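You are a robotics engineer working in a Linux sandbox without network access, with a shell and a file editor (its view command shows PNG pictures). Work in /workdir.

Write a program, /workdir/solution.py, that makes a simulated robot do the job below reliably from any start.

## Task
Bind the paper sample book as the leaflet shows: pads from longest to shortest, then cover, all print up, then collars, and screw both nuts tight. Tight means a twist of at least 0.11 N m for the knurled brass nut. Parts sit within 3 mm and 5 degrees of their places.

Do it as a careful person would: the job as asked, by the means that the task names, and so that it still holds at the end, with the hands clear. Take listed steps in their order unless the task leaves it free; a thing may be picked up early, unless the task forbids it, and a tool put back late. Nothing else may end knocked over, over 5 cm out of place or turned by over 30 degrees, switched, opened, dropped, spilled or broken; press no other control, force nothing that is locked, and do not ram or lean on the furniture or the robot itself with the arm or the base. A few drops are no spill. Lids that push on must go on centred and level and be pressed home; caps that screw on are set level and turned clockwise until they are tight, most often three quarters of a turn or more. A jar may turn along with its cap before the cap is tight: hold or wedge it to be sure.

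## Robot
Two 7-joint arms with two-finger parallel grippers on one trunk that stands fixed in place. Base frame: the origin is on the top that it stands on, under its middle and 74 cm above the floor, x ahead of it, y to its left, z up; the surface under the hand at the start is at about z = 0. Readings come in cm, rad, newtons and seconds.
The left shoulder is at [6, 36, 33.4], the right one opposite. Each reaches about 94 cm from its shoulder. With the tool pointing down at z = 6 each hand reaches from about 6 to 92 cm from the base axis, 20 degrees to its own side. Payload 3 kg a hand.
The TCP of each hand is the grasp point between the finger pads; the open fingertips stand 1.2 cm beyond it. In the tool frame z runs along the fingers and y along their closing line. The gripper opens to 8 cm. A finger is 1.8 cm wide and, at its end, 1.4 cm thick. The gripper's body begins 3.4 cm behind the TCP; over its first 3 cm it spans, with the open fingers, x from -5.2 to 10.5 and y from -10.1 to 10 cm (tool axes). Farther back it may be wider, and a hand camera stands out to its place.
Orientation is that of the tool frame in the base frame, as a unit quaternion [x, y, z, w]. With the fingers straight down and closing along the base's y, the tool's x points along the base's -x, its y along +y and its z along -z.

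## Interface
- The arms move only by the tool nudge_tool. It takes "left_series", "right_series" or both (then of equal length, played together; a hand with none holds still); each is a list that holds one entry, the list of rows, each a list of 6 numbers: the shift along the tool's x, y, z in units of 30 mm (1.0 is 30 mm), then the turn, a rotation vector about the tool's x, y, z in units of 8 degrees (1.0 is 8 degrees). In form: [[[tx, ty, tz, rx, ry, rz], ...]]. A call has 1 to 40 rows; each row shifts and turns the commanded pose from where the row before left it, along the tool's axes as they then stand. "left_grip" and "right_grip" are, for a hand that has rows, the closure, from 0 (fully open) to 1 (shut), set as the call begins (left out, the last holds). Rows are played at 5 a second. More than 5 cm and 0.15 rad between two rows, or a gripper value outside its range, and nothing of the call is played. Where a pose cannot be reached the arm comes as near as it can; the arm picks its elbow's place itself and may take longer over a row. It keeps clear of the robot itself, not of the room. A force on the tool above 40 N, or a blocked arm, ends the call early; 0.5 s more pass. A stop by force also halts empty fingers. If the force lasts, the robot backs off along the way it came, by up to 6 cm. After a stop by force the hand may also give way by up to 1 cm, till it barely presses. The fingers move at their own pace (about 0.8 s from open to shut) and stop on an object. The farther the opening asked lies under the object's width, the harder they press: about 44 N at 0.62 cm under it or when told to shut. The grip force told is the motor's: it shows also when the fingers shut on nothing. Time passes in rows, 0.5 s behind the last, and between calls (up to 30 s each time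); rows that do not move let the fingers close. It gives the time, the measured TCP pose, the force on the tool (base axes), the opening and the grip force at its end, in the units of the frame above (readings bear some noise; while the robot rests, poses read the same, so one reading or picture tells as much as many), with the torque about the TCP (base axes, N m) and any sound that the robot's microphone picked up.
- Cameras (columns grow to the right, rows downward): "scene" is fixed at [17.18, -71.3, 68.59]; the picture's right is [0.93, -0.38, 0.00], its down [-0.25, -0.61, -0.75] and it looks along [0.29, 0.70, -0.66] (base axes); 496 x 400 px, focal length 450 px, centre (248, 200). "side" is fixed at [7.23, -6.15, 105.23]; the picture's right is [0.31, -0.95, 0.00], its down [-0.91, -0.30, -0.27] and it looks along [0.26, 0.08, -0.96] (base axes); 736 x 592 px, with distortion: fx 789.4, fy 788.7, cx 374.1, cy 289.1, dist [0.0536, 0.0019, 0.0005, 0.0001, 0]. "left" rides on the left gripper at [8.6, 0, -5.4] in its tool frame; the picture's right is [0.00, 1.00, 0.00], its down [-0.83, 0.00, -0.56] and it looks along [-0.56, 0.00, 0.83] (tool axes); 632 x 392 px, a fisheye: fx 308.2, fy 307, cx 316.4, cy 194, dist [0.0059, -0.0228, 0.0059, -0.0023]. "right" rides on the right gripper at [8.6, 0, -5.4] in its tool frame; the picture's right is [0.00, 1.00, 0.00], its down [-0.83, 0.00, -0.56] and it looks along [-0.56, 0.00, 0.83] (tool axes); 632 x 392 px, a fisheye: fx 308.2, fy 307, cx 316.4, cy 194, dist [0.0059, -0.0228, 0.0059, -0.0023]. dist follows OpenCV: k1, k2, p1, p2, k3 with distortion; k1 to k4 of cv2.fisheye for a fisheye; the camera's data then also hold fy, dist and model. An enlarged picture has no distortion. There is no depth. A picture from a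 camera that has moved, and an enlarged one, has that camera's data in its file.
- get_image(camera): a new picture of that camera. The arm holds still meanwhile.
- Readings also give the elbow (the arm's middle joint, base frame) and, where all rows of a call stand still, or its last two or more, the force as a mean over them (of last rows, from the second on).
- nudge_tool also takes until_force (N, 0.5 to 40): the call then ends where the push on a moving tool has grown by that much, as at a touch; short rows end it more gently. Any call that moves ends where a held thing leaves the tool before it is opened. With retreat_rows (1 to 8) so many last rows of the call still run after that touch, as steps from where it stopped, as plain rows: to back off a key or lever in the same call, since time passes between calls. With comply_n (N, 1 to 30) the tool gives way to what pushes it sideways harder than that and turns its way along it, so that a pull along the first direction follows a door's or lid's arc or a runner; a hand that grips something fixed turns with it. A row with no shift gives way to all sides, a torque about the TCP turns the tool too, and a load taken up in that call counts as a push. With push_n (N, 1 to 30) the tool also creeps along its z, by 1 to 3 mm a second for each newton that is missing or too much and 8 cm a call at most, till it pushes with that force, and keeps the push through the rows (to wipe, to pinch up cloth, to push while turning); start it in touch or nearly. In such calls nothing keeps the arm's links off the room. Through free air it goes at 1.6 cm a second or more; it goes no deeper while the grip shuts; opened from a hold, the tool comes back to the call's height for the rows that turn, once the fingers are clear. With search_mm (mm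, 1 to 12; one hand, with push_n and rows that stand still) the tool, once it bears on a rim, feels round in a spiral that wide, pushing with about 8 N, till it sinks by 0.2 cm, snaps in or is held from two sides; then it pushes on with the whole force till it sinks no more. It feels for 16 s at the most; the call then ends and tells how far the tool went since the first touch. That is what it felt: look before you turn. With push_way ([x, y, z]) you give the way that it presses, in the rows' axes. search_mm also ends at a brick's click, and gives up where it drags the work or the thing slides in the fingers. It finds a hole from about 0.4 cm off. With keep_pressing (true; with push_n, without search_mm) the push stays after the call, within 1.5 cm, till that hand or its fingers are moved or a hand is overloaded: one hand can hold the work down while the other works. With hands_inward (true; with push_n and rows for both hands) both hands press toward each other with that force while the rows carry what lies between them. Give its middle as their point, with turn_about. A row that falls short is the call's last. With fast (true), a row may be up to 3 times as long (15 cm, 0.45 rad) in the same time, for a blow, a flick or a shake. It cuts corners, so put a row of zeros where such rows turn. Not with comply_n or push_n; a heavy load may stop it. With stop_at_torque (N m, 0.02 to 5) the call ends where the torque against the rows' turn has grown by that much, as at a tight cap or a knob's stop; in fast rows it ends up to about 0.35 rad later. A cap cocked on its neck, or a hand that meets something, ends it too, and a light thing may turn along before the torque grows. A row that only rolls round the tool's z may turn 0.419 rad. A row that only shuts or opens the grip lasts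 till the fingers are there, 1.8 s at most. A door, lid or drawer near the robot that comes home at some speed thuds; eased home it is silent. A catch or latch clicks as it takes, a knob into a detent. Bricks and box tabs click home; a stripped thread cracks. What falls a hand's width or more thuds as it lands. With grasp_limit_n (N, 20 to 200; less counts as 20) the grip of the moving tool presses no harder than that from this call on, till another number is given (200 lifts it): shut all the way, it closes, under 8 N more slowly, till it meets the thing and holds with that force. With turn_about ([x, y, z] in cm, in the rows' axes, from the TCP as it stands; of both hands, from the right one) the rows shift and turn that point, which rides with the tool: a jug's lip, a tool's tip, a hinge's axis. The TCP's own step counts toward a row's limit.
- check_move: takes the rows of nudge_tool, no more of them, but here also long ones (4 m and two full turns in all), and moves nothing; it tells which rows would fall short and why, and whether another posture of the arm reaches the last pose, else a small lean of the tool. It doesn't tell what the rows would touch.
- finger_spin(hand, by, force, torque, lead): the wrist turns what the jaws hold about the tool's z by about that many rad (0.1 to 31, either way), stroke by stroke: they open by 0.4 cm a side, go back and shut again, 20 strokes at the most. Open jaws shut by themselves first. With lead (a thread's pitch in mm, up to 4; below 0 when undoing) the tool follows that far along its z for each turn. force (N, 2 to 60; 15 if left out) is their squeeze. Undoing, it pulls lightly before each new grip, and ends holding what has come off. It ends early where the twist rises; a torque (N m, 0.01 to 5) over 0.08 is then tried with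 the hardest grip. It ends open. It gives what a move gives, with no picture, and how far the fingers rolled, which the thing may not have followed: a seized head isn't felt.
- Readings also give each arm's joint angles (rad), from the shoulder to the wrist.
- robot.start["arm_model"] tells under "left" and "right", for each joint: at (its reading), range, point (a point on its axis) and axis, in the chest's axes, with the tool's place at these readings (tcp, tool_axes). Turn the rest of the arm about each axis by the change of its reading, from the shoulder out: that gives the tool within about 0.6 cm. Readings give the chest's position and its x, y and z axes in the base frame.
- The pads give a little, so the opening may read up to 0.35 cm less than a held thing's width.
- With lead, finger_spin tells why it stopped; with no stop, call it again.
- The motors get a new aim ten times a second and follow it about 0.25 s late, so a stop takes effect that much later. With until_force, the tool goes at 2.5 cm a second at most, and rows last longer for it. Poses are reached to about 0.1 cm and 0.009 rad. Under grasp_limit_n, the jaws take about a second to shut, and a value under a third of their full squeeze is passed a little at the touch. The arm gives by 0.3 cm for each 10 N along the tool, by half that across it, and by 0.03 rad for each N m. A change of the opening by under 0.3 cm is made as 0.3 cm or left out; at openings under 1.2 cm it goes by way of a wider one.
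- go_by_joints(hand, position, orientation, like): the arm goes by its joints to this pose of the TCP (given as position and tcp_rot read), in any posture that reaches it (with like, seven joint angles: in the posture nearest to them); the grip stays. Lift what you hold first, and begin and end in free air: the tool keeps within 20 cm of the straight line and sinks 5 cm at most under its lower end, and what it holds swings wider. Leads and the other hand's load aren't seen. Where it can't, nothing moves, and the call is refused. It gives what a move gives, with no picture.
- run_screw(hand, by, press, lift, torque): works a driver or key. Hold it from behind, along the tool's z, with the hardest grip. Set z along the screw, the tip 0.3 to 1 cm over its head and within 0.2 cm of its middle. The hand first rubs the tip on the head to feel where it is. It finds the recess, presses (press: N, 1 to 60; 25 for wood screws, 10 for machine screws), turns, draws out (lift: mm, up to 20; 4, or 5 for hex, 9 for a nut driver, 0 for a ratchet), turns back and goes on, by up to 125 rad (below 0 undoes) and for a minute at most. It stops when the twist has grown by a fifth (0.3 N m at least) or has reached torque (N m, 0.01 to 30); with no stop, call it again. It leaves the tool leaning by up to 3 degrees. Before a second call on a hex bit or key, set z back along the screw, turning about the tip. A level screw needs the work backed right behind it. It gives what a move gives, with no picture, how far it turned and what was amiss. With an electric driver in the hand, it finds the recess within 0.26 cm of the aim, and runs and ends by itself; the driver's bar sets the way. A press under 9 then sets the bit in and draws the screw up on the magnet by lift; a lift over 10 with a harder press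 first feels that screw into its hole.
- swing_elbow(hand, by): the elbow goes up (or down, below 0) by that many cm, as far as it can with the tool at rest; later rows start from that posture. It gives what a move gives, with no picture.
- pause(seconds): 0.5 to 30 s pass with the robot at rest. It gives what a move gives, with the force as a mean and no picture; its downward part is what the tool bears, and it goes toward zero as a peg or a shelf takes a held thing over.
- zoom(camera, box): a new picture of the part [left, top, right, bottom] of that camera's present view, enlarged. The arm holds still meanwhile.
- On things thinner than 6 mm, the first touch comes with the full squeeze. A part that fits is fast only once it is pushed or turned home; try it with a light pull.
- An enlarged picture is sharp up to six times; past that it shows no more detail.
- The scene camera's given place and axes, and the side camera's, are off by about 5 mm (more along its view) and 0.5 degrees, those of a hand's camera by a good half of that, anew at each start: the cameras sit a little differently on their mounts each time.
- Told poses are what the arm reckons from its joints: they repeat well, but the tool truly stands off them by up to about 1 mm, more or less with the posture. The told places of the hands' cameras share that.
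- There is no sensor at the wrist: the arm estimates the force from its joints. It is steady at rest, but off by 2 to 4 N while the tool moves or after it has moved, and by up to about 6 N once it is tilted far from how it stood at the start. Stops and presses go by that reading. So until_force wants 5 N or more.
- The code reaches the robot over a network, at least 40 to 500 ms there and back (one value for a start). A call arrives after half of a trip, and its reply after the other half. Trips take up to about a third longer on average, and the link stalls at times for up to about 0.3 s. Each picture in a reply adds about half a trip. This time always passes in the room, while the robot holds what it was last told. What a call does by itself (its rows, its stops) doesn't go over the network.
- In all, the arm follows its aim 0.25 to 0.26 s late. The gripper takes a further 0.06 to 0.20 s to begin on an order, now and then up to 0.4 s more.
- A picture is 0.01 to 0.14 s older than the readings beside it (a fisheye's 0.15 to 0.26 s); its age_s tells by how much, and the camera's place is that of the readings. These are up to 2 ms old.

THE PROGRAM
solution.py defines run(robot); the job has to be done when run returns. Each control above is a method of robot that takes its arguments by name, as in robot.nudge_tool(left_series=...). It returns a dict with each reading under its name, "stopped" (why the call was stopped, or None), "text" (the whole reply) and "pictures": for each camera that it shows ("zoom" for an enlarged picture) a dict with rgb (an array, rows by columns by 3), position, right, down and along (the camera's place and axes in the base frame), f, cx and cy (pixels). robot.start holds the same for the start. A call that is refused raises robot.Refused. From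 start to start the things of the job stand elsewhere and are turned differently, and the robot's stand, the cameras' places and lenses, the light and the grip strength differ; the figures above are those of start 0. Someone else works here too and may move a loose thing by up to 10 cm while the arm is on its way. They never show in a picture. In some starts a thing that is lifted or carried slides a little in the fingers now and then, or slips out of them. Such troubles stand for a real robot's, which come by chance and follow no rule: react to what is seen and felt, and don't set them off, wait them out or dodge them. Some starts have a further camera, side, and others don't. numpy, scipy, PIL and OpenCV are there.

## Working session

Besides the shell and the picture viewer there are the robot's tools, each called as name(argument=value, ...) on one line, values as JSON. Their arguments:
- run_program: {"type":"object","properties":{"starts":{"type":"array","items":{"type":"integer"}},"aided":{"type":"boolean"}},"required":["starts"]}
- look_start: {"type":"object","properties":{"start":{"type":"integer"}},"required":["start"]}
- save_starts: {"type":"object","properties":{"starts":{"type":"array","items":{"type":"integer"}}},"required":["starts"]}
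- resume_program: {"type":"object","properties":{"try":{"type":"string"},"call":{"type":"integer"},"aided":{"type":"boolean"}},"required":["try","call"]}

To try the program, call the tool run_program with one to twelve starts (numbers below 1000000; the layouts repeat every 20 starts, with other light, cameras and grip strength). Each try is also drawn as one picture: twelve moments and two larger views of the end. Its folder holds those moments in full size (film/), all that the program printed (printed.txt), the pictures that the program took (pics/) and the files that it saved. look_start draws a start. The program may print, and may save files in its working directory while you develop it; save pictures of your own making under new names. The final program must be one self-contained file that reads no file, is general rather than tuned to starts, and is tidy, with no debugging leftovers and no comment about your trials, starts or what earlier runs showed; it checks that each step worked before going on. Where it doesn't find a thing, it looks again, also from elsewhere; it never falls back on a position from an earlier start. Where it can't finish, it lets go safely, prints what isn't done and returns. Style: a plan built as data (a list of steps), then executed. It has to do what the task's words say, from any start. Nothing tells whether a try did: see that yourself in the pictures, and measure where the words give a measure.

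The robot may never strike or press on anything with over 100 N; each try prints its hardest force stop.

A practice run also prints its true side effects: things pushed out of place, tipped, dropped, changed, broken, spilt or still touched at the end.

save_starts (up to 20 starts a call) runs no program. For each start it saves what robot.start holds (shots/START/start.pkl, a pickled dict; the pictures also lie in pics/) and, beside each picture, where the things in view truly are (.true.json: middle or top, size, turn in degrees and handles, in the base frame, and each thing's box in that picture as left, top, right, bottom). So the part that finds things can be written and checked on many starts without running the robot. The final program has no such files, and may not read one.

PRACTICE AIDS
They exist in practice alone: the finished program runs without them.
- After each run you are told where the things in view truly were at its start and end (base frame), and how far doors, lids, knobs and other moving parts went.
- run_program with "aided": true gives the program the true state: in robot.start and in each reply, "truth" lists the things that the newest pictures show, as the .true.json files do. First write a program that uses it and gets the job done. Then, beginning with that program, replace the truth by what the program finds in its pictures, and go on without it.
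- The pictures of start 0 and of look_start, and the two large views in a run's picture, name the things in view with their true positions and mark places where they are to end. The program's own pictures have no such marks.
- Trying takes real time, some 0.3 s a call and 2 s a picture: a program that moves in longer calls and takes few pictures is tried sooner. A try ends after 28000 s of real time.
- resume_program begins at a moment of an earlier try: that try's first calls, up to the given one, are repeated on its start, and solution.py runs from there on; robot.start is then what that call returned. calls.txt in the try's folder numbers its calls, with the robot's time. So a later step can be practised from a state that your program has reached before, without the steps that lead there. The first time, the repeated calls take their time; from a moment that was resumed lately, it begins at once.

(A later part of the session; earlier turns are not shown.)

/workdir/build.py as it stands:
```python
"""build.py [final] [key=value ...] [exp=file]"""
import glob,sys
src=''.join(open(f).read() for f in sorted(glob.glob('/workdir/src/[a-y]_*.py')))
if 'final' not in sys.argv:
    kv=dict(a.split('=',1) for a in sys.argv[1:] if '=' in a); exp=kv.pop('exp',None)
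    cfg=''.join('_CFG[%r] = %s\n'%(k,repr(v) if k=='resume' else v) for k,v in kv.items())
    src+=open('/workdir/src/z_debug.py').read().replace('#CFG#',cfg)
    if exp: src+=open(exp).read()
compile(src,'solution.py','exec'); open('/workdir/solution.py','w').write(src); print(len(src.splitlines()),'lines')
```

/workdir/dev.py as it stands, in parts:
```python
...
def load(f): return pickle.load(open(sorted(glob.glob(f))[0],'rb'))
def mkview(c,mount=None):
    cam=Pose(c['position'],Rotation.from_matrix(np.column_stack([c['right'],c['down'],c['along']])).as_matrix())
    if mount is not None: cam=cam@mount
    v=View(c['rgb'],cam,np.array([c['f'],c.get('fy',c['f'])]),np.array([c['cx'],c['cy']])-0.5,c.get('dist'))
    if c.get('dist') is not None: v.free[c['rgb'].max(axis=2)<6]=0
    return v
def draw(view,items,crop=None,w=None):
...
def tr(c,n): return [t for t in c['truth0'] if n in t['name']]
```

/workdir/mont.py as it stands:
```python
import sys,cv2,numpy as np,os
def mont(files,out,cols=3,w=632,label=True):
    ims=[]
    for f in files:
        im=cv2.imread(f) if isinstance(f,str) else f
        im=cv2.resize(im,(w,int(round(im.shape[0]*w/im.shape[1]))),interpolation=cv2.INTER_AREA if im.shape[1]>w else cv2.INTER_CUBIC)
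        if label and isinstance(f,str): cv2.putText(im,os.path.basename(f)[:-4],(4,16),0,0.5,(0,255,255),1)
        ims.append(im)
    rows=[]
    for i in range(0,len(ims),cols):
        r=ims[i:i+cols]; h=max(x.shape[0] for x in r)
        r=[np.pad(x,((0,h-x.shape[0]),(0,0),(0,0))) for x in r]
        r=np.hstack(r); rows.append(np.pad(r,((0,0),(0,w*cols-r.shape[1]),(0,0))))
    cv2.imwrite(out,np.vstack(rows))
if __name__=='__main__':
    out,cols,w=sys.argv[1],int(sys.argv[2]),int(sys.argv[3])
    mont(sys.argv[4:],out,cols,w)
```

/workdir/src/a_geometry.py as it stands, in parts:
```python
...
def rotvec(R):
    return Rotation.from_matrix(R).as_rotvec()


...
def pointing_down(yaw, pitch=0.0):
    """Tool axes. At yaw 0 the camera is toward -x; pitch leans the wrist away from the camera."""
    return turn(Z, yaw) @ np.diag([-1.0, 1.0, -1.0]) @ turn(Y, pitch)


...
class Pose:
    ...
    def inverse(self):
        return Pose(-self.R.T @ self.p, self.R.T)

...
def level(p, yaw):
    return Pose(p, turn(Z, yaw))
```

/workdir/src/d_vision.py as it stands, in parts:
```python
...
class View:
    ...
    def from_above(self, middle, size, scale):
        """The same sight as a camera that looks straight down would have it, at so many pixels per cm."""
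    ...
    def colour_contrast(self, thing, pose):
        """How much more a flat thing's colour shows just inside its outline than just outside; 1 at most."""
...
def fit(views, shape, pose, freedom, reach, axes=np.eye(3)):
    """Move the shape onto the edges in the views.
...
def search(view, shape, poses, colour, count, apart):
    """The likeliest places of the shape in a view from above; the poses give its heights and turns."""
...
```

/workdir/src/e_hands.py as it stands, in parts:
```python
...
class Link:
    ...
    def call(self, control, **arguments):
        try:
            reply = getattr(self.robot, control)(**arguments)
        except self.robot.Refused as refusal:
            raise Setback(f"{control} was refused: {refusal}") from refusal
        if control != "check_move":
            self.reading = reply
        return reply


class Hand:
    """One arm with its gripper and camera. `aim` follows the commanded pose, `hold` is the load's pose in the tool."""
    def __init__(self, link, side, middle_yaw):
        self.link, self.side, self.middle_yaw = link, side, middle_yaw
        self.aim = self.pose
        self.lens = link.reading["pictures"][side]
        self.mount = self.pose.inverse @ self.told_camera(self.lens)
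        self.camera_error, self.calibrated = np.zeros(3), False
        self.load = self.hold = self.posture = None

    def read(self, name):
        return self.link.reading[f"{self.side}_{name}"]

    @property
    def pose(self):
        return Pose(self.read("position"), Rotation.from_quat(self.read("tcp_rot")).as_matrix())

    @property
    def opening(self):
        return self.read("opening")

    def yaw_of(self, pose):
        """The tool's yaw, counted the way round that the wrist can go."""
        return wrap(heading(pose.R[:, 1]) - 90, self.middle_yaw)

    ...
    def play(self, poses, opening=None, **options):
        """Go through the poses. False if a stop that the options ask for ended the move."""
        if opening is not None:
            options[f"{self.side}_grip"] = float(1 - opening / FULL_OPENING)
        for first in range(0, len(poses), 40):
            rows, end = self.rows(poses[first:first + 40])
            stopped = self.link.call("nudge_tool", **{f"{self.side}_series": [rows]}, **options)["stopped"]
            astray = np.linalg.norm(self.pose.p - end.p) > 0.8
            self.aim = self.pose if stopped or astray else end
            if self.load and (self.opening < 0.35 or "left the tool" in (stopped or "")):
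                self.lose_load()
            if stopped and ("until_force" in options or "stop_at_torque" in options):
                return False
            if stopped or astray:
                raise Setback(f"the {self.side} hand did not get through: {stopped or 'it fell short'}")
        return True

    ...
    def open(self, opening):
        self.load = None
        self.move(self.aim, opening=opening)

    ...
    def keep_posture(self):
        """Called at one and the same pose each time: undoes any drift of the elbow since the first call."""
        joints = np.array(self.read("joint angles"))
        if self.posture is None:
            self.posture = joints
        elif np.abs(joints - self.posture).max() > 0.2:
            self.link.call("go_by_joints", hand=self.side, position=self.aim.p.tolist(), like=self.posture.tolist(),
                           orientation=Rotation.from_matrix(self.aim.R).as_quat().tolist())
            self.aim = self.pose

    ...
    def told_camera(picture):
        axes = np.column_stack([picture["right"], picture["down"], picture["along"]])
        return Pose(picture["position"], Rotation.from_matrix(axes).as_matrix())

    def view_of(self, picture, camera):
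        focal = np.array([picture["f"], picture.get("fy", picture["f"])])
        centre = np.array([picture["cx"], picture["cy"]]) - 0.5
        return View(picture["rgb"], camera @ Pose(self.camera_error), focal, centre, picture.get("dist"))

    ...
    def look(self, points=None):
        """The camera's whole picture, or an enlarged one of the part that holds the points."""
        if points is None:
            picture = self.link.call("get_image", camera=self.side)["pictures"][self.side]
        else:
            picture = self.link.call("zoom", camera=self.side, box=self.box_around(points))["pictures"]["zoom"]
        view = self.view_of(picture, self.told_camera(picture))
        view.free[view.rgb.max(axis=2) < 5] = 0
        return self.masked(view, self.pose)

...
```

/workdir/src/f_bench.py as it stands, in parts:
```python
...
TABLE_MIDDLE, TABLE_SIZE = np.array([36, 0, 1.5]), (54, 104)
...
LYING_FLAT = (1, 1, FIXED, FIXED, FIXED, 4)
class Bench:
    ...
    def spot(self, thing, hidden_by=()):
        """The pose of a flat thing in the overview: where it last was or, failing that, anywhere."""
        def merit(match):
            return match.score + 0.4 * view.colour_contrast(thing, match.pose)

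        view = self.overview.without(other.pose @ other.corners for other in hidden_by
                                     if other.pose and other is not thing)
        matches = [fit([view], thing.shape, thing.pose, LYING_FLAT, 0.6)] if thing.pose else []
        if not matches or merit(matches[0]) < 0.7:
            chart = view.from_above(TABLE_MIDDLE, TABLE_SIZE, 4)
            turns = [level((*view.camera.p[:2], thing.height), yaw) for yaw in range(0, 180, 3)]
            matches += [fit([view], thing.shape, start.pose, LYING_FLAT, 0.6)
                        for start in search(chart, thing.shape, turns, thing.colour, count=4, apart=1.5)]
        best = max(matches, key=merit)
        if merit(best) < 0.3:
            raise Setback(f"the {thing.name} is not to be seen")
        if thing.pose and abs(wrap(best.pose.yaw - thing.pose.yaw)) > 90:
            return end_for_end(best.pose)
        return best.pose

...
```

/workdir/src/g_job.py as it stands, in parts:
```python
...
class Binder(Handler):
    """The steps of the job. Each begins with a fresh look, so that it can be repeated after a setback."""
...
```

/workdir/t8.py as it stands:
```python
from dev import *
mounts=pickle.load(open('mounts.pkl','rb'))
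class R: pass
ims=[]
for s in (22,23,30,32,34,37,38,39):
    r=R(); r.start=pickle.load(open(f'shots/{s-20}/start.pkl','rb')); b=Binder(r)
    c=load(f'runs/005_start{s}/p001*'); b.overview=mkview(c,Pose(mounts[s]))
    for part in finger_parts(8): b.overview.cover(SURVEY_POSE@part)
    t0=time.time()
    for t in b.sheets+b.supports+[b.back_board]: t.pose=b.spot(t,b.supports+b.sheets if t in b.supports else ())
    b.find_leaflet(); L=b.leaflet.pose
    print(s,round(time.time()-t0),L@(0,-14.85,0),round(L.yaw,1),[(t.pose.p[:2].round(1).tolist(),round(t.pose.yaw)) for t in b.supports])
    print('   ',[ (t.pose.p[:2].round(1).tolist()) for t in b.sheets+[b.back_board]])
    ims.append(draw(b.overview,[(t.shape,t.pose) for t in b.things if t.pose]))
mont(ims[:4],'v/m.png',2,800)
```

```bash
cd /workdir && python3 - <<'E'
p='src/e_hands.py'; s=open(p).read()
s=s.replace('''        if control != "check_move":
            self.reading = reply
''','''        if "left_position" in reply:
            self.reading = reply
''')
s=s.replace('''        self.aim = self.pose
        self.lens =''','''        self.aim = self.pose = self.told_pose()
        self.lens =''')
s=s.replace('''    @property
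    def pose(self):
        return Pose(self.read("position"), Rotation.from_quat(self.read("tcp_rot")).as_matrix())
''','''    def told_pose(self):
        return Pose(self.read("position"), Rotation.from_quat(self.read("tcp_rot")).as_matrix())

    def drive(self, control, **arguments):
        reply = self.link.call(control, **arguments)
        self.pose = self.told_pose()
        return reply
''')
s=s.replace('stopped = self.link.call("nudge_tool"','stopped = self.drive("nudge_tool"')
s=s.replace('''            self.link.call("go_by_joints", hand=self.side, position=self.aim.p.tolist(), like=self.posture.tolist(),
                           orientation''','''            self.drive("go_by_joints", hand=self.side, position=self.aim.p.tolist(), like=self.posture.tolist(),
                       orientation''')
s=s.replace('''        view = self.view_of(picture, self.told_camera(picture))
''','''        camera = self.told_camera(picture)
        self.pose = camera @ self.mount.inverse
        view = self.view_of(picture, camera)
''')
open(p,'w').write(s)
E
cat > t9.py <<'E'
from dev import *
mounts=pickle.load(open('mounts.pkl','rb'))
class R: pass
ims=[]
for s,i in ((37,1),(38,1),(39,1),(32,2)):
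    r=R(); r.start=pickle.load(open(f'shots/{s-20}/start.pkl','rb')); b=Binder(r); thing=b.sheets[i]
    c=load(f'runs/005_start{s}/p001*'); view=mkview(c,Pose(mounts[s]))
    chart = view.from_above(TABLE_MIDDLE, TABLE_SIZE, 4)
    turns = [level((*view.camera.p[:2], thing.height), yaw) for yaw in range(0, 180, 3)]
    print(s,tr(c,thing.name[:4])[0]['centre'])
    for st in search(chart, thing.shape, turns, thing.colour, count=4, apart=1.5):
        m=fit([view], thing.shape, st.pose, LYING_FLAT, 0.6); print('  ',st.pose.p,round(st.score,2),m.pose.p,round(m.pose.yaw),round(m.score,2),round(view.colour_contrast(thing,m.pose),2))
    ims.append(draw(view,[(thing.shape,b.__class__.spot.__get__(type('o',(),dict(overview=view)))(thing))],1.5,400))
mont(ims,'v/m.png',4,400)
E
python3 t9.py
```

```text
37 [40.8, -26.5, 1.9]
   [ 40.697 -25.442   1.9  ] 0.78 [ 40.635 -25.024   1.9  ] 90 0.41 0.55
   [ 40.697 -23.713   1.9  ] 0.57 [ 40.653 -23.675   1.9  ] 90 0.46 0.54
   [ 40.45  -26.924   1.9  ] 0.56 [ 40.63  -27.236   1.9  ] 89 0.26 0.62
   [ 23.652 -25.936   1.9  ] 0.5 [ 23.543 -25.576   1.9  ] 90 0.53 0.0
38 [41.0, -30.8, 1.9]
   [ 40.691 -29.642   1.9  ] 0.8 [ 40.73  -29.206   1.9  ] 90 0.49 0.5
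   [ 40.938 -31.124   1.9  ] 0.61 [ 40.762 -31.349   1.9  ] 90 0.28 0.57
   [ 40.938 -28.16    1.9  ] 0.6 [ 40.726 -28.036   1.9  ] 90 0.39 0.51
   [ 23.894 -30.383   1.9  ] 0.54 [ 23.744 -30.046   1.9  ] 91 0.56 0.0
39 [40.9, -33.3, 1.9]
   [ 40.942 -32.113   1.9  ] 0.82 [ 40.848 -31.656   1.9  ] 90 0.52 0.59
   [ 40.695 -33.595   1.9  ] 0.61 [ 40.855 -33.566   1.9  ] 90 0.3 0.62
   [ 40.942 -30.384   1.9  ] 0.61 [ 40.849 -30.359   1.9  ] 90 0.4 0.56
   [ 23.898 -32.607   1.9  ] 0.53 [ 23.831 -32.293   1.9  ] 90 0.54 0.0
32 [23.6, -26.5, 1.9]
   [ 23.9   -25.689   1.9  ] 0.79 [ 23.83  -25.245   1.9  ] 90 0.51 0.64
   [ 23.653 -27.171   1.9  ] 0.58 [ 23.846 -27.57    1.9  ] 90 0.4 0.59
   [ 23.9   -23.466   1.9  ] 0.55 [ 23.821 -23.446   1.9  ] 90 0.42 0.56
   [49.097 30.635  1.9  ] 0.55 [48.891 30.977  1.9  ] 91 0.42 -0.0
```

View /workdir/v/m.png

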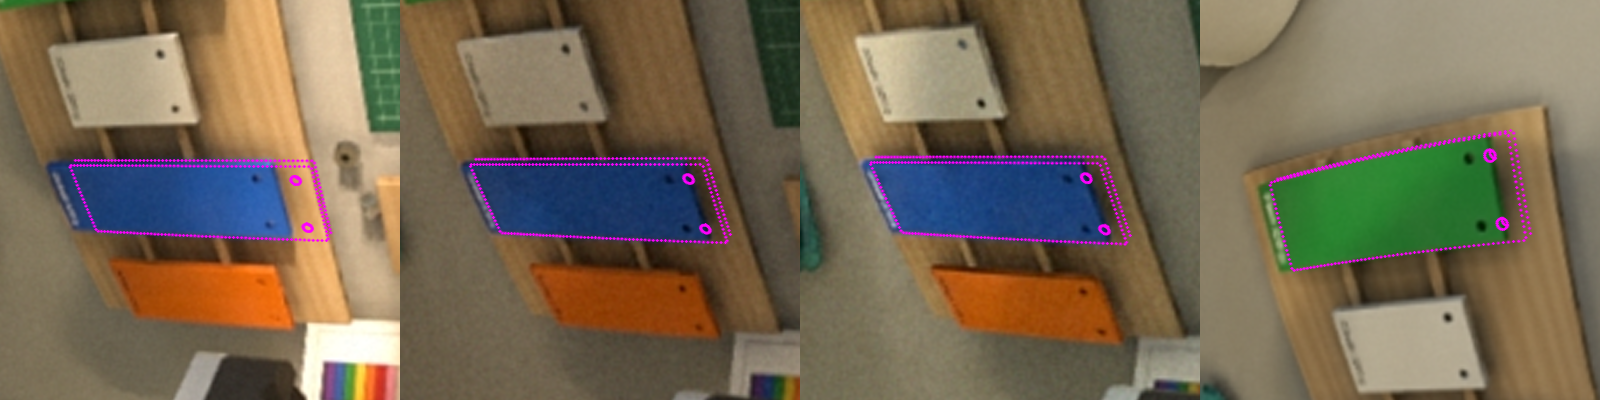

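```bash
cd /workdir && python3 - <<'E'
p='src/f_bench.py'; s=open(p).read()
s=s.replace('''            matches += [fit([view], thing.shape, start.pose, LYING_FLAT, 0.6)
                        for start in search(chart, thing.shape, turns, thing.colour, count=4, apart=1.5)]''','''            matches += [fit([view], thing.shape, start.pose @ Pose(slide * X), LYING_FLAT, 0.6)
                        for start in search(chart, thing.shape, turns, thing.colour, count=3, apart=2.5)
                        for slide in (-0.9, 0, 0.9)]''')
s=s.replace("from_above(TABLE_MIDDLE, TABLE_SIZE, 4)","from_above(TABLE_MIDDLE, TABLE_SIZE, 4.5)")
open(p,'w').write(s)
E
python3 t8.py | cut -c1-170; python3 build.py stop=3
```

```text
22 34 [53.18   2.577  0.   ] -90.4 [([29.5, 2.2], 90), ([36.4, 30.8], 0), ([36.7, -26.2], 0), ([44.8, 2.5], 87)]
    [[32.1, 30.8], [40.8, -26.2], [23.7, -26.2], [49.2, 30.7], [49.3, -26.0], [23.5, 30.8], [40.7, 30.8], [32.2, -26.2], [45.1, 10.9], [29.4, 2.2]]
23 31 [52.909  2.369 -0.   ] -89.6 [([29.3, 2.1], 90), ([36.3, -26.3], 0), ([36.2, 30.5], 0), ([43.6, 2.2], 90)]
    [[31.8, 30.5], [40.5, -26.3], [23.5, -26.4], [48.6, 30.4], [48.8, -26.2], [23.2, 30.6], [40.4, 30.5], [32.0, -26.3], [43.5, 10.5], [29.2, 2.1]]
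30 31 [53.286  2.544  0.   ] -90.2 [([29.4, 2.2], 90), ([36.4, -26.2], 0), ([36.4, 30.7], 0), ([43.8, 2.4], 90)]
    [[32.1, 30.8], [40.7, -26.1], [23.6, -26.2], [49.2, 30.7], [49.1, -26.0], [23.4, 30.8], [40.7, 30.8], [32.2, -26.1], [43.8, 10.6], [29.3, 2.2]]
32 31 [53.326  2.31   0.   ] -89.6 [([29.5, 2.0], 90), ([36.4, 30.5], 0), ([36.7, -26.4], 0), ([44.0, 2.2], 90)]
    [[32.0, 30.4], [41.0, -26.4], [23.8, -26.5], [48.9, 30.4], [49.4, -26.2], [23.4, 30.5], [40.6, 30.5], [32.4, -26.4], [43.8, 10.5], [29.5, 2.0]]
34 34 [53.477 -7.107 -0.   ] -90.1 [([29.6, 2.1], 90), ([36.8, 30.6], 0), ([36.6, -26.5], 0), ([44.1, 2.1], 90)]
    [[32.4, 30.6], [40.8, -26.5], [23.6, -26.4], [49.5, 30.4], [49.4, -26.4], [23.9, 30.6], [41.1, 30.6], [32.2, -26.4], [44.1, 10.5], [29.6, 2.1]]
37 34 [53.033  2.478  0.   ] -90.1 [([29.4, 2.2], 90), ([36.6, -26.2], 0), ([36.4, 30.7], 0), ([43.8, 2.3], 90)]
    [[32.0, 30.8], [40.6, -26.3], [23.5, -26.2], [49.0, 30.6], [49.1, -26.0], [23.4, 30.7], [40.6, 30.8], [32.1, -26.2], [43.8, 10.6], [29.4, 2.2]]
38 32 [52.993 -2.135 -0.   ] -89.5 [([29.3, -2.8], 90), ([36.0, 26.3], 0), ([36.6, -30.6], 1), ([43.7, -2.7], 90)]
    [[31.7, 26.3], [40.7, -30.5], [23.8, -30.7], [48.6, 26.3], [49.1, -30.2], [23.1, 26.2], [40.3, 26.4], [32.3, -30.6], [43.6, 5.6], [29.3, -2.8]]
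39 31 [53.43  -4.438  0.   ] -90.2 [([29.5, -2.8], 90), ([36.6, 23.9], 0), ([36.8, -33.0], 0), ([43.9, -2.6], 90)]
    [[32.2, 23.9], [40.9, -32.9], [23.8, -33.0], [49.3, 23.9], [49.4, -32.7], [23.6, 23.9], [40.9, 24.0], [32.4, -32.9], [43.9, 5.7], [29.5, -2.8]]
1570 lines
```

run_program(starts=[0], aided=true)

```text
start 0: the program ran to its end; ended at 164 s after 108 calls; force stops 0; side effects: none; picture: runs/024_start0/film.png
truly, at the start (base frame, cm): back board with posts middle [29.5, 2.0, 3.9], turned -90.0 degrees; purple paper pad middle [32.2, 30.5, 1.9], turned -90.0 degrees; blue paper pad middle [40.8, -26.5, 1.9], turned -90.0 degrees; green paper pad middle [23.6, -26.5, 1.9], turned -90.0 degrees; yellow paper pad middle [49.4, 30.5, 1.9], turned -90.0 degrees; orange paper pad middle [49.4, -26.5, 1.9], turned -90.0 degrees; red paper pad middle [23.6, 30.5, 1.9], turned -90.0 degrees; pink paper pad middle [40.8, 30.5, 1.9], turned -90.0 degrees; white paper pad middle [32.2, -26.5, 1.9], turned -90.0 degrees; front cover middle [45.5, 11.7, 1.8], turned -86.0 degrees; steel collar middle [46.7, -6.5, 1.2], turned -113.0 degrees; steel collar middle [39.5, -5.0, 0.4], turned 124.0 degrees; knurled brass nut middle [49.3, -2.6, 1.5], turned -127.0 degrees; knurled brass nut middle [49.9, 1.1, 1.5], turned 22.0 degrees; sample book leaflet middle [62.6, 2.0, 13.3], turned -90.0 degrees; left pad board middle [36.5, 30.5, 0.8], turned -90.0 degrees
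truly, at the end (base frame, cm): back board with posts middle [29.4, 2.2, 3.9], turned -89.0 degrees; purple paper pad middle [29.4, 2.4, 1.0], turned -89.0 degrees; blue paper pad middle [29.3, 3.1, 1.6], turned -90.0 degrees; green paper pad middle [23.6, -26.5, 1.9], turned -90.0 degrees; yellow paper pad middle [49.4, 30.5, 1.9], turned -90.0 degrees; orange paper pad middle [49.4, -26.5, 1.9], turned -90.0 degrees; red paper pad middle [23.6, 30.5, 1.9], turned -90.0 degrees; pink paper pad middle [40.8, 30.5, 1.9], turned -90.0 degrees; white paper pad middle [32.2, -26.5, 1.9], turned -90.0 degrees; front cover middle [45.5, 11.7, 1.8], turned -86.0 degrees; steel collar middle [46.7, -6.5, 1.2], turned -113.0 degrees; steel collar middle [39.5, -5.0, 0.4], turned 124.0 degrees; knurled brass nut middle [49.3, -2.6, 1.5], turned -127.0 degrees; knurled brass nut middle [49.9, 1.1, 1.5], turned 22.0 degrees; green work mat middle [29.5, 2.0, 0.2], turned -90.0 degrees; cover board middle [46.1, 3.2, 0.8], turned -86.0 degrees
```

```bash
cd /workdir && cut -c1-190 runs/024_start0/log.txt | sed 's/M\[[^]]*\]//' | head -120; tail -1 runs/024_start0/log.txt; wc -l runs/024_start0/calls.txt; tail -2 runs/024_start0/calls.txt | cut -c1-200
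```

```text
== STEP 0 find the parts calls 0 clock 0 real 0
  #1 r drive<get_bearings t1 [61.76 -22.66 33.06] y-0 p0 o8.00/0 F[-2 -4 -2]     
  #2 l drive<get_bearings t2 [49.92 23.32 33.05] y-0 p-0 o8.00/0 F[2 1 -1]     
  #4 r drive<travel<park t4 [44.97 -47.99 45.05] y-0 p-0 o8.00/0 F[-2 -2 -2]     [-0.06 -0.49 -0.19 2.25 -0.09 1.38 -0.21]
  #6 l drive<travel<survey t7 [23.94 -0.00 30.04] y0 p-0 o1.44/0 F[1 0 -3]     [0.52 -0.48 0.57 2.57 0.30 1.00 0.87]
  fit001 match_posts<find_book<survey s0.69 [29.40 10.74 7.50] y89.3 T0.0 0.2s 
  fit002 match_posts<find_book<survey s0.33 [28.41 -7.33 7.50] y-98.3 T0.0 0.2s 
  survey003 48.1s m[29.3 1.8]90 p[36.4 30.4]-0 p[36.1 -27.1]0 c[46.1 2.8]94 l[60.2 1.2]-90 book [29.40 10.74 7.50] 89.3
  #12 l drive<travel<stand_over t40 [32.34 8.92 11.54] y-31 p-0 o1.44/0 F[-2 1 0]     [0.38 -0.02 0.42 2.80 0.03 0.36 0.24]
  fit004 match_posts<calibrate<get_bearings s0.84 [28.98 10.84 7.86] y89.5 T0.0 0.8s 
  #16 l drive<travel<stand_over t44 [29.29 7.25 11.59] y-91 p-0 o1.44/0 F[1 1 -2]     [0.46 -0.04 0.44 2.82 0.06 0.36 -0.74]
  fit005 match_posts<calibrate<get_bearings s0.83 [29.21 11.20 7.78] y89.5 T0.0 0.7s 
  #20 l drive<travel<stand_over t48 [26.28 9.03 11.55] y-151 p0 o1.44/0 F[1 0 -1]     [0.60 -0.13 0.36 2.92 0.13 0.34 -1.79]
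  fit006 match_posts<calibrate<get_bearings s0.86 [29.67 11.14 7.85] y89.6 T0.0 0.6s 
  calibrated left [0.18 0.15 0.50] [29.41 10.79 7.50]
  #23 l drive<travel<survey t54 [23.96 -0.01 30.02] y-0 p-0 o1.44/0 F[-1 1 -2]     [0.28 -0.57 0.79 2.56 0.46 1.05 0.74]
  #24 l drive<keep_posture<survey t55 [23.95 -0.02 30.00] y-0 p-0 o1.44/0 F[-1 1 -1]     [0.52 -0.48 0.57 2.57 0.30 1.00 0.87]
  fit007 match_posts<find_book<survey s0.75 [29.63 10.77 7.50] y89.6 T0.0 0.1s 
  survey008 9.1s m[29.6 2.0]90 p[36.2 30.5]-0 p[36.3 -26.9]-0 c[46.2 3.1]93 l[60.3 1.7]-90 book [29.41 10.79 7.50] 89.5
  #29 l drive<travel<stand_over t61 [47.19 -5.71 16.61] y0 p0 o1.44/0 F[-1 1 -0]     [0.34 0.38 0.47 2.08 -0.24 0.75 0.96]
  share [('collar', 0.97, '[46.7 -6.6 1.2]'), ('nut', 0.79, '[49.3 -2.7 1.5]'), ('nut', 0.77, '[49.9 1.0 1.4]'), ('collar', 0.67, '[39.5 -5.1 0.7]')]
  swept 6s [('collar', '[46.67 -6.58 1.18]', 0), ('collar', '[39.54 -5.12 0.70]', 15), ('nut', '[49.27 -2.71 1.53]', 0), ('nut', '[49.91 0.96 1.43]', 0)]
== STEP 1 put on the purple pad calls 31 clock 61 real 73
  #33 l drive<travel<survey t66 [24.05 0.01 29.97] y0 p0 o1.44/0 F[0 -0 -3]     [0.49 -0.48 0.59 2.57 0.31 1.01 0.86]
  fit009 match_posts<find_book<survey s0.75 [29.64 10.80 7.50] y89.6 T0.0 0.2s 
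  survey010 4.5s m[29.5 2.0]90 p[36.1 30.4]-0 p[36.3 -26.5]-0 c[46.1 3.1]93 l[60.1 1.7]-91 book [29.41 10.79 7.50] 89.5
  fit011 refine<find_sheet<add_sheet s0.95 [32.55 30.57 1.81] y89.6 T0.4 0.1s vs purple paper [0.35 0.07 -0.09] y-90 T0
  refined purple pad 0.94 [32.51 30.49 1.90] y89.6 T0.0
  fit012 refine<find_sheet<add_sheet s0.80 [32.58 30.60 1.77] y-90.4 T0.5 0.0s vs purple paper [0.38 0.10 -0.13] y-90 T0
  refined purple pad 0.79 [32.51 30.49 1.90] y-90.5 T0.0
  grasp 0.3s left purple pad ('cost 0.20', '[0.70 0.00 0.63]', 'pitch 0', 7.0)
  #40 l drive<travel<pick_up t72 [32.36 31.25 6.06] y-90 p0 o6.94/0 F[-1 0 -2]     [-1.52 -0.13 2.00 3.02 0.99 0.14 -2.07]
  fit013 refine<last_look<pick_up s0.81 [32.00 30.63 1.84] y89.5 T3.1 0.1s vs purple paper [-0.20 0.13 -0.06] y-90 T0
  refined purple pad 0.81 [32.00 30.63 1.84] y89.5 T3.1
  #42 l drive<settle<pick_up t73 [31.80 31.40 4.16] y-90 p0 o6.94/0 F[-0 1 -0]     
  #43 l drive<settle<pick_up t74 [31.87 31.39 3.99] y-90 p0 o6.94/0 F[-0 2 -1]     
  #44 l drive<settle<pick_up t75 [31.95 31.33 4.07] y-90 p0 o6.94/0 F[-0 2 -2]     
  #45 l drive<feel<pick_up t78 [31.95 31.36 2.47] y-90 p0 o6.94/0 F[-1 0 -1]     
  #46 l drive<close<pick_up t80 [31.96 31.35 2.46] y-90 p0 o5.54/28 F[-1 0 -1]     
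  #47 l drive<pick_up<add_sheet t81 [31.95 31.38 5.96] y-90 p0 o5.54/28 F[-1 0 -3]     
  chk-no reaches<travel<sight_posts left hand would fall short: row 1 (row 1: the arm would meet the robot's body; short by 0.4 cm and 0.0 rad; another posture of the
  chk-no reaches<travel<sight_posts left hand would fall short: row 1 (row 1: the arm would meet the robot's body; short by 0.4 cm and 0.0 rad; another posture of the
  #52 l drive<travel<sight_posts t87 [36.07 2.92 9.28] y-90 p0 o5.54/28 F[-0 2 0]     [-1.02 -0.59 1.98 2.49 1.00 0.66 -1.44]
  fit014 check_load<sight_posts<enter s0.86 [35.89 2.29 8.59] y89.4 T2.6 0.6s vs purple paper [-0.11 0.19 -0.21] y-90 T4
  hold [-0.63 -0.17 0.69] mouth [0.09 -6.42 0.81]
  fit015 match_posts<locate_posts<sight_posts s0.84 [29.43 11.01 7.30] y89.6 T0.0 0.4s 
  #55 l drive<enter<slide_on t90 [29.49 3.10 9.32] y-90 p-0 o5.54/28 F[0 1 -1]     
  #56 l drive<settle<enter t91 [29.47 3.11 8.72] y-90 p-0 o5.54/28 F[-2 0 1]     
  #57 l drive<settle<enter t92 [29.56 3.09 8.69] y-90 p-0 o5.54/28 F[-1 1 -0]     
  #58 l drive<settle<enter t93 [29.52 3.02 8.66] y-90 p-0 o5.54/28 F[-0 1 -2]     
  #59 l drive<feel<enter t97 [29.51 3.04 7.42] y-90 p-0 o5.54/28 F[0 -0 -1]     
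  fit016 check_load<enter<slide_on s0.75 [29.35 2.38 6.74] y89.9 T0.3 0.1s vs purple paper [-0.15 0.18 -0.16] y-90 T1
  hold [-0.66 -0.19 0.68] mouth [-0.13 0.25 -0.89]
  #61 l drive<pass_shoulder<slide_on t104 [29.47 3.01 6.66] y-90 p-0 o5.54/28 F[0 2 -1]     
  fit017 check_load<pass_shoulder<slide_on s0.68 [29.31 2.37 5.98] y90.0 T0.1 0.1s vs purple paper [-0.09 0.17 -0.22] y-90 T1
  hold [-0.64 -0.19 0.67] mouth [-0.13 0.30 -1.65]
  #63 l drive<feel<slide_on t108 [29.48 3.19 1.97] y-90 p-0 o5.54/28 F[0 1 -1]     
  #64 l drive<open<let_go_and_check t109 [29.48 3.21 1.95] y-90 p-0 o7.22/0 F[-0 2 -0]     
  #65 l drive<let_go_and_check<slide_on t111 [29.49 3.17 5.43] y-90 p-0 o7.22/0 F[-1 1 -3]     
  fit018 let_go_and_check<slide_on<add_sheet s0.73 [29.36 2.47 0.83] y90.0 T0.4 0.0s vs purple paper [-0.04 0.17 -0.17] y-90 T0
== STEP 2 put on the blue pad calls 66 clock 111 real 121
  #68 l drive<travel<survey t115 [24.03 -0.02 30.01] y0 p0 o1.64/0 F[-1 1 -2]     [-0.17 -1.00 1.10 2.50 0.88 1.36 0.41]
  #69 l drive<keep_posture<survey t117 [23.96 -0.01 29.99] y0 p-0 o1.64/0 F[-0 1 0]     [0.52 -0.48 0.57 2.57 0.29 1.00 0.88]
  fit019 match_posts<find_book<survey s0.74 [29.60 10.98 7.30] y89.8 T0.0 0.2s 
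  survey020 5.1s m[29.6 2.0]90 p[36.2 30.5]-0 p[36.4 -26.6]-1 c[46.2 3.1]93 l[60.3 1.7]-90 book [29.43 11.01 7.30] 89.6
  fit021 refine<find_sheet<add_sheet s0.92 [40.81 -26.70 1.63] y89.4 T0.5 0.1s vs blue paper p [0.01 -0.20 -0.27] y-90 T0
  refined blue pad 0.92 [40.81 -26.70 1.63] y89.4 T0.5
  fit022 refine<find_sheet<add_sheet s0.81 [40.85 -26.75 1.58] y-90.6 T0.6 0.0s vs blue paper p [0.05 -0.25 -0.32] y-90 T0
  refined blue pad 0.81 [40.85 -26.75 1.58] y-90.6 T0.6
  grasp 0.3s left blue pad ('cost 0.20', '[0.70 0.00 0.63]', 'pitch -0', 7.0)
  #76 l drive<travel<pick_up t122 [40.64 -25.94 5.65] y-91 p0 o6.94/0 F[0 -0 -0]     [0.65 0.95 0.52 1.48 -0.57 0.86 -0.22]
  fit023 refine<last_look<pick_up s0.92 [40.63 -26.59 1.94] y89.7 T0.8 0.1s vs blue paper p [-0.17 -0.09 0.04] y-90 T0
  refined blue pad 0.92 [40.63 -26.59 1.94] y89.7 T0.8
  #78 l drive<settle<pick_up t123 [40.42 -25.92 4.18] y-90 p-0 o6.94/0 F[-0 0 -0]     
  #79 l drive<settle<pick_up t124 [40.67 -25.86 4.09] y-90 p-0 o6.94/0 F[-2 2 -2]     
  #80 l drive<settle<pick_up t125 [40.50 -25.93 4.08] y-90 p-0 o6.94/0 F[0 1 -0]     
  #81 l drive<settle<pick_up t126 [40.66 -25.87 4.18] y-90 p-0 o6.94/0 F[-0 1 -1]     
  #82 l drive<settle<pick_up t126 [40.64 -25.87 4.16] y-90 p-0 o6.94/0 F[-0 1 -0]     
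  #83 l drive<feel<pick_up t130 [40.65 -25.89 2.57] y-90 p-0 o6.94/0 F[-0 2 -0]     
  #84 l drive<close<pick_up t131 [40.65 -25.89 2.58] y-90 p-0 o5.54/28 F[-0 2 -0]     
  #85 l drive<pick_up<add_sheet t133 [40.70 -25.85 6.07] y-90 p-0 o5.54/28 F[-1 1 -3]     
  #88 l drive<travel<sight_posts t136 [36.14 3.72 9.05] y-90 p-0 o5.54/28 F[0 -0 -2]     [0.04 0.27 0.70 2.57 -0.44 0.40 -0.45]
  fit024 check_load<sight_posts<enter s0.87 [35.92 3.07 8.41] y89.3 T0.3 0.1s vs blue paper p [-0.18 -0.03 -0.09] y-90 T1
  hold [-0.65 -0.21 0.65] mouth [-0.03 -6.40 0.83]
  fit025 match_posts<locate_posts<sight_posts s0.81 [29.23 10.92 7.39] y89.9 T0.0 0.4s 
  #91 l drive<enter<slide_on t139 [29.37 3.73 9.13] y-90 p-0 o5.54/28 F[-0 1 -1]     
  #92 l drive<settle<enter t140 [29.38 3.72 8.75] y-90 p-0 o5.54/28 F[0 0 -1]     
  #93 l drive<settle<enter t140 [29.37 3.72 8.76] y-90 p-0 o5.54/29 F[0 0 -1]     
  #94 l drive<settle<enter t141 [29.44 3.58 8.73] y-90 p-0 o5.54/28 F[0 2 -1]     
  #95 l drive<settle<enter t142 [29.48 3.68 8.72] y-90 p-0 o5.54/28 F[-0 1 -1]     
  #96 l drive<settle<enter t143 [29.40 3.73 8.70] y-90 p-0 o5.54/28 F[-0 1 -2]     
  #97 l drive<settle<enter t143 [29.40 3.73 8.69] y-90 p-0 o5.54/28 F[-0 1 -2]     
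  #98 l drive<settle<enter t144 [29.45 3.57 8.67] y-90 p-0 o5.54/28 F[0 1 -1]     
  #99 l drive<settle<enter t145 [29.42 3.74 8.76] y-90 p-0 o5.54/28 F[-1 -1 -1]     
  #100 l drive<settle<enter t146 [29.36 3.63 8.73] y-90 p-0 o5.54/28 F[-1 -0 -2]     
  #101 l drive<feel<enter t150 [29.40 3.64 7.44] y-90 p-0 o5.54/28 F[-1 0 -0]     
  fit026 check_load<enter<slide_on s0.77 [29.22 2.93 6.80] y89.8 T0.2 0.1s vs blue paper p [-0.18 -0.07 0.00] y-90 T1
  hold [-0.71 -0.18 0.64] mouth [-0.18 0.17 -0.88]
  #103 l drive<pass_shoulder<slide_on t157 [29.41 3.66 6.80] y-90 p-0 o5.54/28 F[-1 1 -1]     
  fit027 check_load<pass_shoulder<slide_on s0.75 [29.23 2.93 6.14] y89.9 T0.4 0.1s vs blue paper p [-0.17 -0.07 -0.06] y-90 T1
  hold [-0.73 -0.18 0.66] mouth [-0.20 0.16 -1.55]
  #105 l drive<feel<slide_on t161 [29.27 3.74 2.68] y-90 p-0 o5.54/28 F[-1 0 -1]     
  #106 l drive<open<let_go_and_check t162 [29.27 3.74 2.68] y-90 p-0 o7.22/0 F[-1 0 -0]     
  #107 l drive<let_go_and_check<slide_on t164 [29.28 3.81 6.14] y-90 p-0 o7.22/0 F[0 0 -1]     
  fit028 let_go_and_check<slide_on<add_sheet s0.74 [29.10 3.06 1.63] y89.9 T0.6 0.1s vs blue paper p [-0.20 -0.04 0.03] y-90 T0
== END real 166
== END real 166
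108 runs/024_start0/calls.txt
107 163.9 s nudge_tool
108 164.0 s get_image
```

```bash
cd /workdir && d=runs/024_start0/dbg; python3 mont.py v/m.png 3 632 $d/013*.jpg $d/023*.jpg $d/018*.jpg $d/014*.jpg $d/015*.jpg $d/017*.jpg
```

```text
(no output)
```

View /workdir/v/m.png

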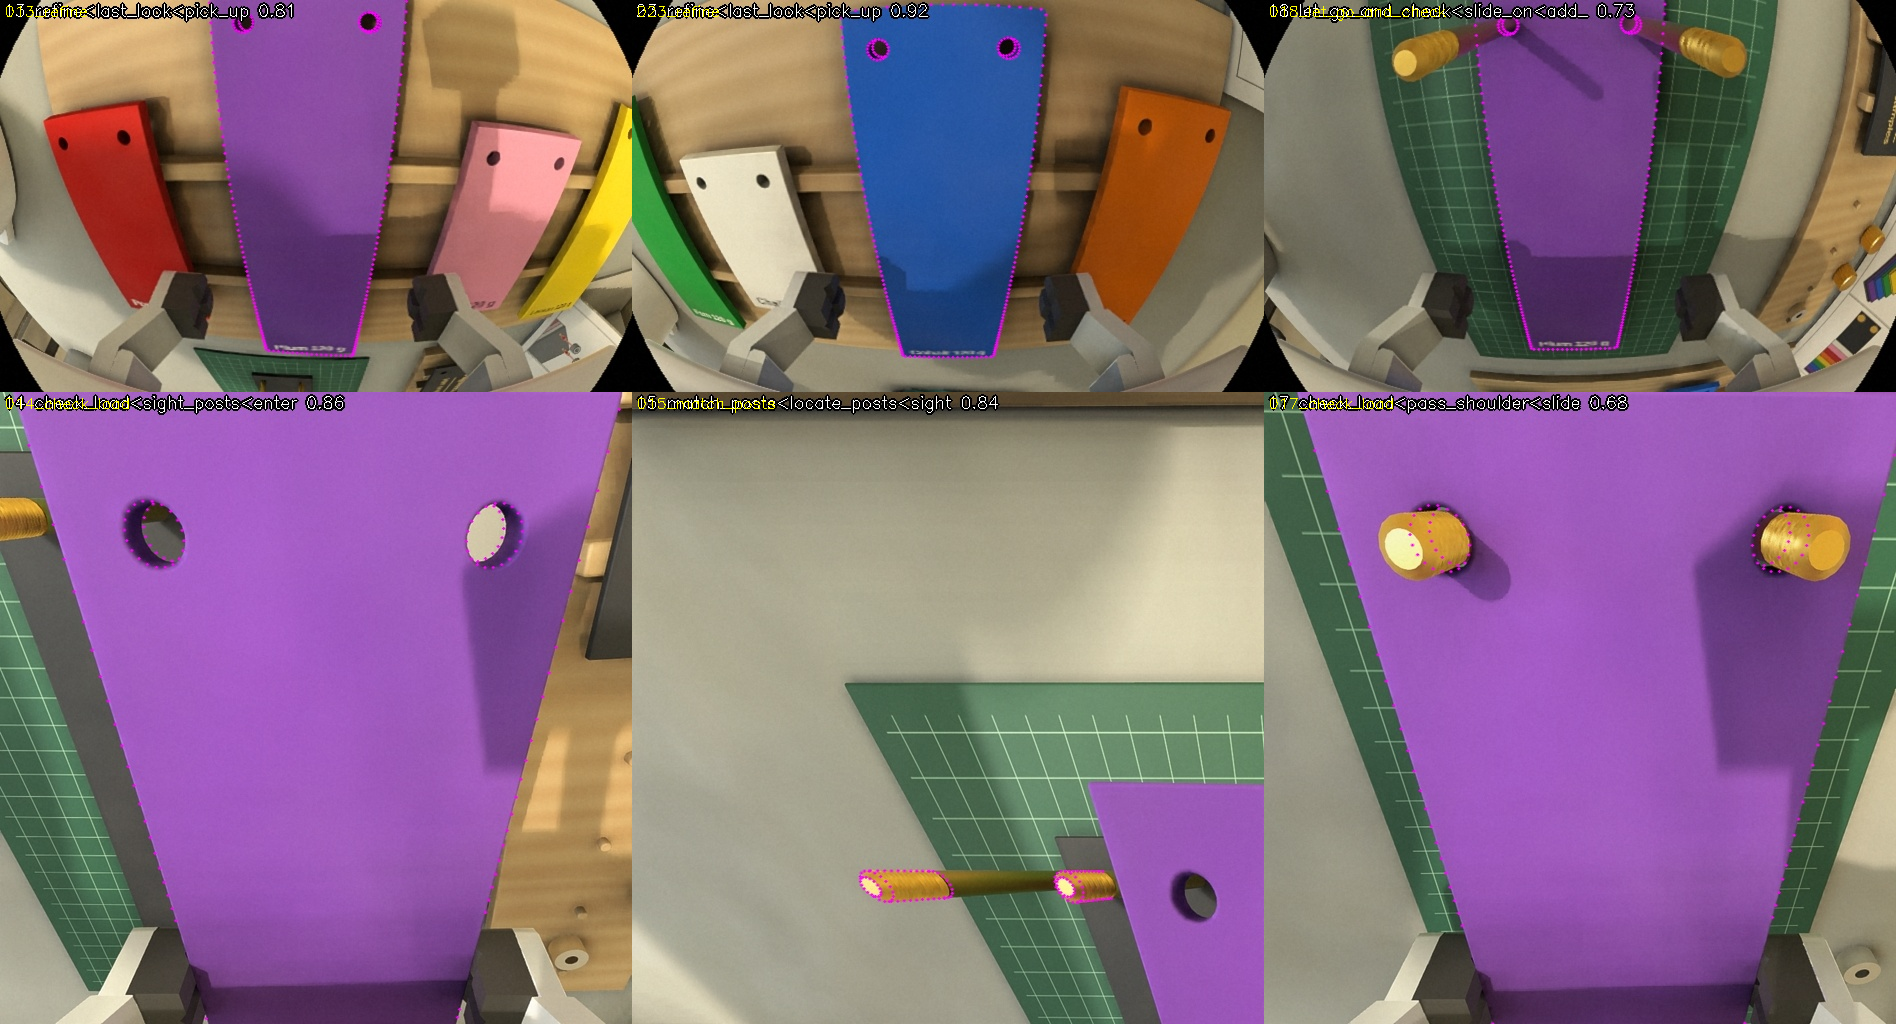

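```bash
cd /workdir && python3 - <<'E'
from dev import *
def m(st,c):
    T=Pose(st['left_position'],Rotation.from_quat(st['left_tcp_rot']).as_matrix()); M=T.inverse@Hand.told_camera(c); return np.r_[M.p,np.degrees(rotvec(M.R))]
for s in (0,2,3):
    S=pickle.load(open(f'shots/{s}/start.pkl','rb')); print('start',s,m(S,S['pictures']['left']))
for f in sorted(glob.glob('runs/021_start0/p0*.pkl'))[:6]+sorted(glob.glob('runs/005_start22/p0*.pkl'))[:8]:
    c=pickle.load(open(f,'rb')); print(f[5:],m(c['state'],c))
E
```

```text
start 0 [  8.748   0.058  -5.462 -26.695 -26.766  87.061]
start 2 [  8.46    0.02   -5.43  -26.785 -26.805  87.117]
start 3 [  8.74   -0.013  -5.44  -26.799 -26.776  87.068]
021_start0/p001_leftnut.pkl [  8.74    0.053  -5.51  -26.764 -26.744  87.057]
021_start0/p002_zoomleftnut.pkl [  8.73    0.043  -5.53  -26.766 -26.754  87.051]
021_start0/p003_leftnover.pkl [  8.71    0.043  -5.44  -26.718 -26.832  87.027]
021_start0/p004_zoomleftnover.pkl [  8.72    0.043  -5.44  -26.716 -26.835  87.033]
021_start0/p005_leftnon.pkl [  8.76    0.052  -5.43  -26.79  -26.795  87.045]
021_start0/p006_zoomleftnon.pkl [  8.76    0.052  -5.43  -26.786 -26.8    87.058]
005_start22/p001_leftsurvey.pkl [  8.559   0.118  -5.477 -26.75  -26.776  87.135]
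005_start22/p002_leftcal.pkl [  8.702   0.048  -5.472 -26.655 -26.652  87.047]
005_start22/p003_zoomleftcal.pkl [  8.702   0.028  -5.472 -26.668 -26.618  86.986]
005_start22/p004_leftcal.pkl [  8.708   0.072  -5.438 -26.751 -26.729  87.052]
005_start22/p005_zoomleftcal.pkl [  8.708   0.062  -5.378 -26.727 -26.728  87.071]
005_start22/p006_leftcal.pkl [  8.735   0.095  -5.435 -26.852 -26.851  87.143]
005_start22/p007_zoomleftcal.pkl [  8.725   0.115  -5.435 -26.806 -26.886  87.159]
005_start22/p008_leftcal.pkl [  8.627   0.153  -5.457 -26.773 -26.785  87.1  ]
```

```bash
cd /workdir && python3 - <<'E'
from dev import *
st=pickle.load(open('runs/024_start0/state01.pkl','rb')); h=st['hands'][0]; M=Pose(*h['mount'][1:]); print(M.p,np.degrees(rotvec(M.R)),h['camera_error'])
for k,p in ((16,(29.51,3.04,7.42)),(14,(36.07,2.92,9.28)),(13,(32.36,31.25,6.06)),(5,(29.29,7.25,11.59))):
    d=pickle.load(open(f'runs/024_start0/dbg/{k:03d}.pkl','rb')); v=d['views'][0]; cam=Pose(v['p'],v['R'])
    if k>6: cam=cam@Pose(-h['camera_error'])
    T=cam@M.inverse; print(k,T.p-p,np.degrees(rotvec(T.R@pointing_down(-90).T)),d['pose'][0])
E
grep -n "zoom" runs/024_start0/calls.txt | head -3; ls runs/024_start0/pics | head; python3 -c "
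import json,glob
for f in sorted(glob.glob('/workdir/runs/024_start0/pics/*.json'))[:8]:
    if 'true' not in f: print(f[-22:],open(f).read()[:260])"
```

```text
[ 8.748  0.058 -5.462] [-26.695 -26.766  87.061] [0.185 0.147 0.497]
16 [-0.181 -0.099  0.003] [-0.22  -2.142  0.155] [29.345  2.378  6.736]
14 [-0.152 -0.071  0.003] [-0.034  0.244 -0.265] [35.894  2.292  8.592]
13 [-0.198 -0.099  0.01 ] [-0.012  0.566 -0.035] [32.    30.635  1.835]
5 [-0.174 -0.073 -0.025] [-0.179  0.068 -0.779] [29.207 11.203  7.782]
8:8 37.2 s zoom
9:9 37.6 s zoom
13:13 40.3 s zoom
000_left.json
000_left.png
000_right.json
000_right.png
000_scene.json
000_scene.png
000_side.json
000_side.png
008_left.json
008_left.png
rt0/pics/000_left.json {"position": [41.2, 23.4, 34.18], "right": [0.0058, 1.0, 0.0011], "down": [0.8244, -0.0054, 0.566], "along": [0.566, -0.0023, -0.8244], "f": 308.2, "cx": 316.4, "cy": 194.0, "fy": 307.0, "dist": [0.0059, -0.0228, 0.0059, -0.0023], "model": "fisheye", "age_s": 
t0/pics/000_right.json {"position": [53.24, -22.72, 36.95], "right": [0.0034, 1.0, 0.0031], "down": [0.8284, -0.0045, 0.5601], "along": [0.5601, 0.0007, -0.8284], "f": 308.2, "cx": 316.4, "cy": 194.0, "fy": 307.0, "dist": [0.0059, -0.0228, 0.0059, -0.0023], "model": "fisheye", "age_
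t0/pics/000_scene.json {"position": [17.18, -71.3, 68.59], "right": [0.9252, -0.3794, 0.0], "down": [-0.2494, -0.6082, -0.7536], "along": [0.2859, 0.6973, -0.6573], "f": 450.1, "cx": 248.0, "cy": 200.0, "age_s": 0.042}
rt0/pics/000_side.json {"position": [7.23, -6.15, 105.23], "right": [0.313, -0.9498, 0.0], "down": [-0.9143, -0.3013, -0.2707], "along": [0.2571, 0.0847, -0.9627], "f": 789.4, "cx": 374.1, "cy": 289.1, "fy": 788.7, "dist": [0.0536, 0.0019, 0.0005, 0.0001, 0], "model": "radial", "age
rt0/pics/008_left.json {"position": [15.2, 0.09, 35.48], "right": [0.0003, 1.0, -0.0021], "down": [0.8273, 0.0009, 0.5619], "along": [0.5619, -0.0019, -0.8273], "f": 308.2, "cx": 316.4, "cy": 194.0, "fy": 307.0, "dist": [0.0059, -0.0228, 0.0059, -0.0023], "model": "fisheye", "age_s"
rt0/pics/009_zoom.json {"position": [15.23, 0.11, 35.48], "right": [0.0004, 1.0, -0.0022], "down": [0.8276, 0.0009, 0.5614], "along": [0.5614, -0.0021, -0.8276], "f": 1839.5, "cx": -335.5, "cy": 576.8, "age_s": 0.217}
rt0/pics/011_zoom.json {"position": [15.23, 0.11, 35.48], "right": [0.0004, 1.0, -0.0023], "down": [0.8276, 0.0009, 0.5614], "along": [0.5614, -0.0021, -0.8276], "f": 1962.0, "cx": 800.1, "cy": 599.0, "age_s": 0.232}
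rt0/pics/015_zoom.json {"position": [24.81, 13.39, 16.99], "right": [0.5094, 0.8605, -0.0026], "down": [0.7125, -0.4201, 0.5621], "along": [0.4826, -0.2882, -0.8271], "f": 823.4, "cx": 347.1, "cy": 410.0, "age_s": 0.217}
```

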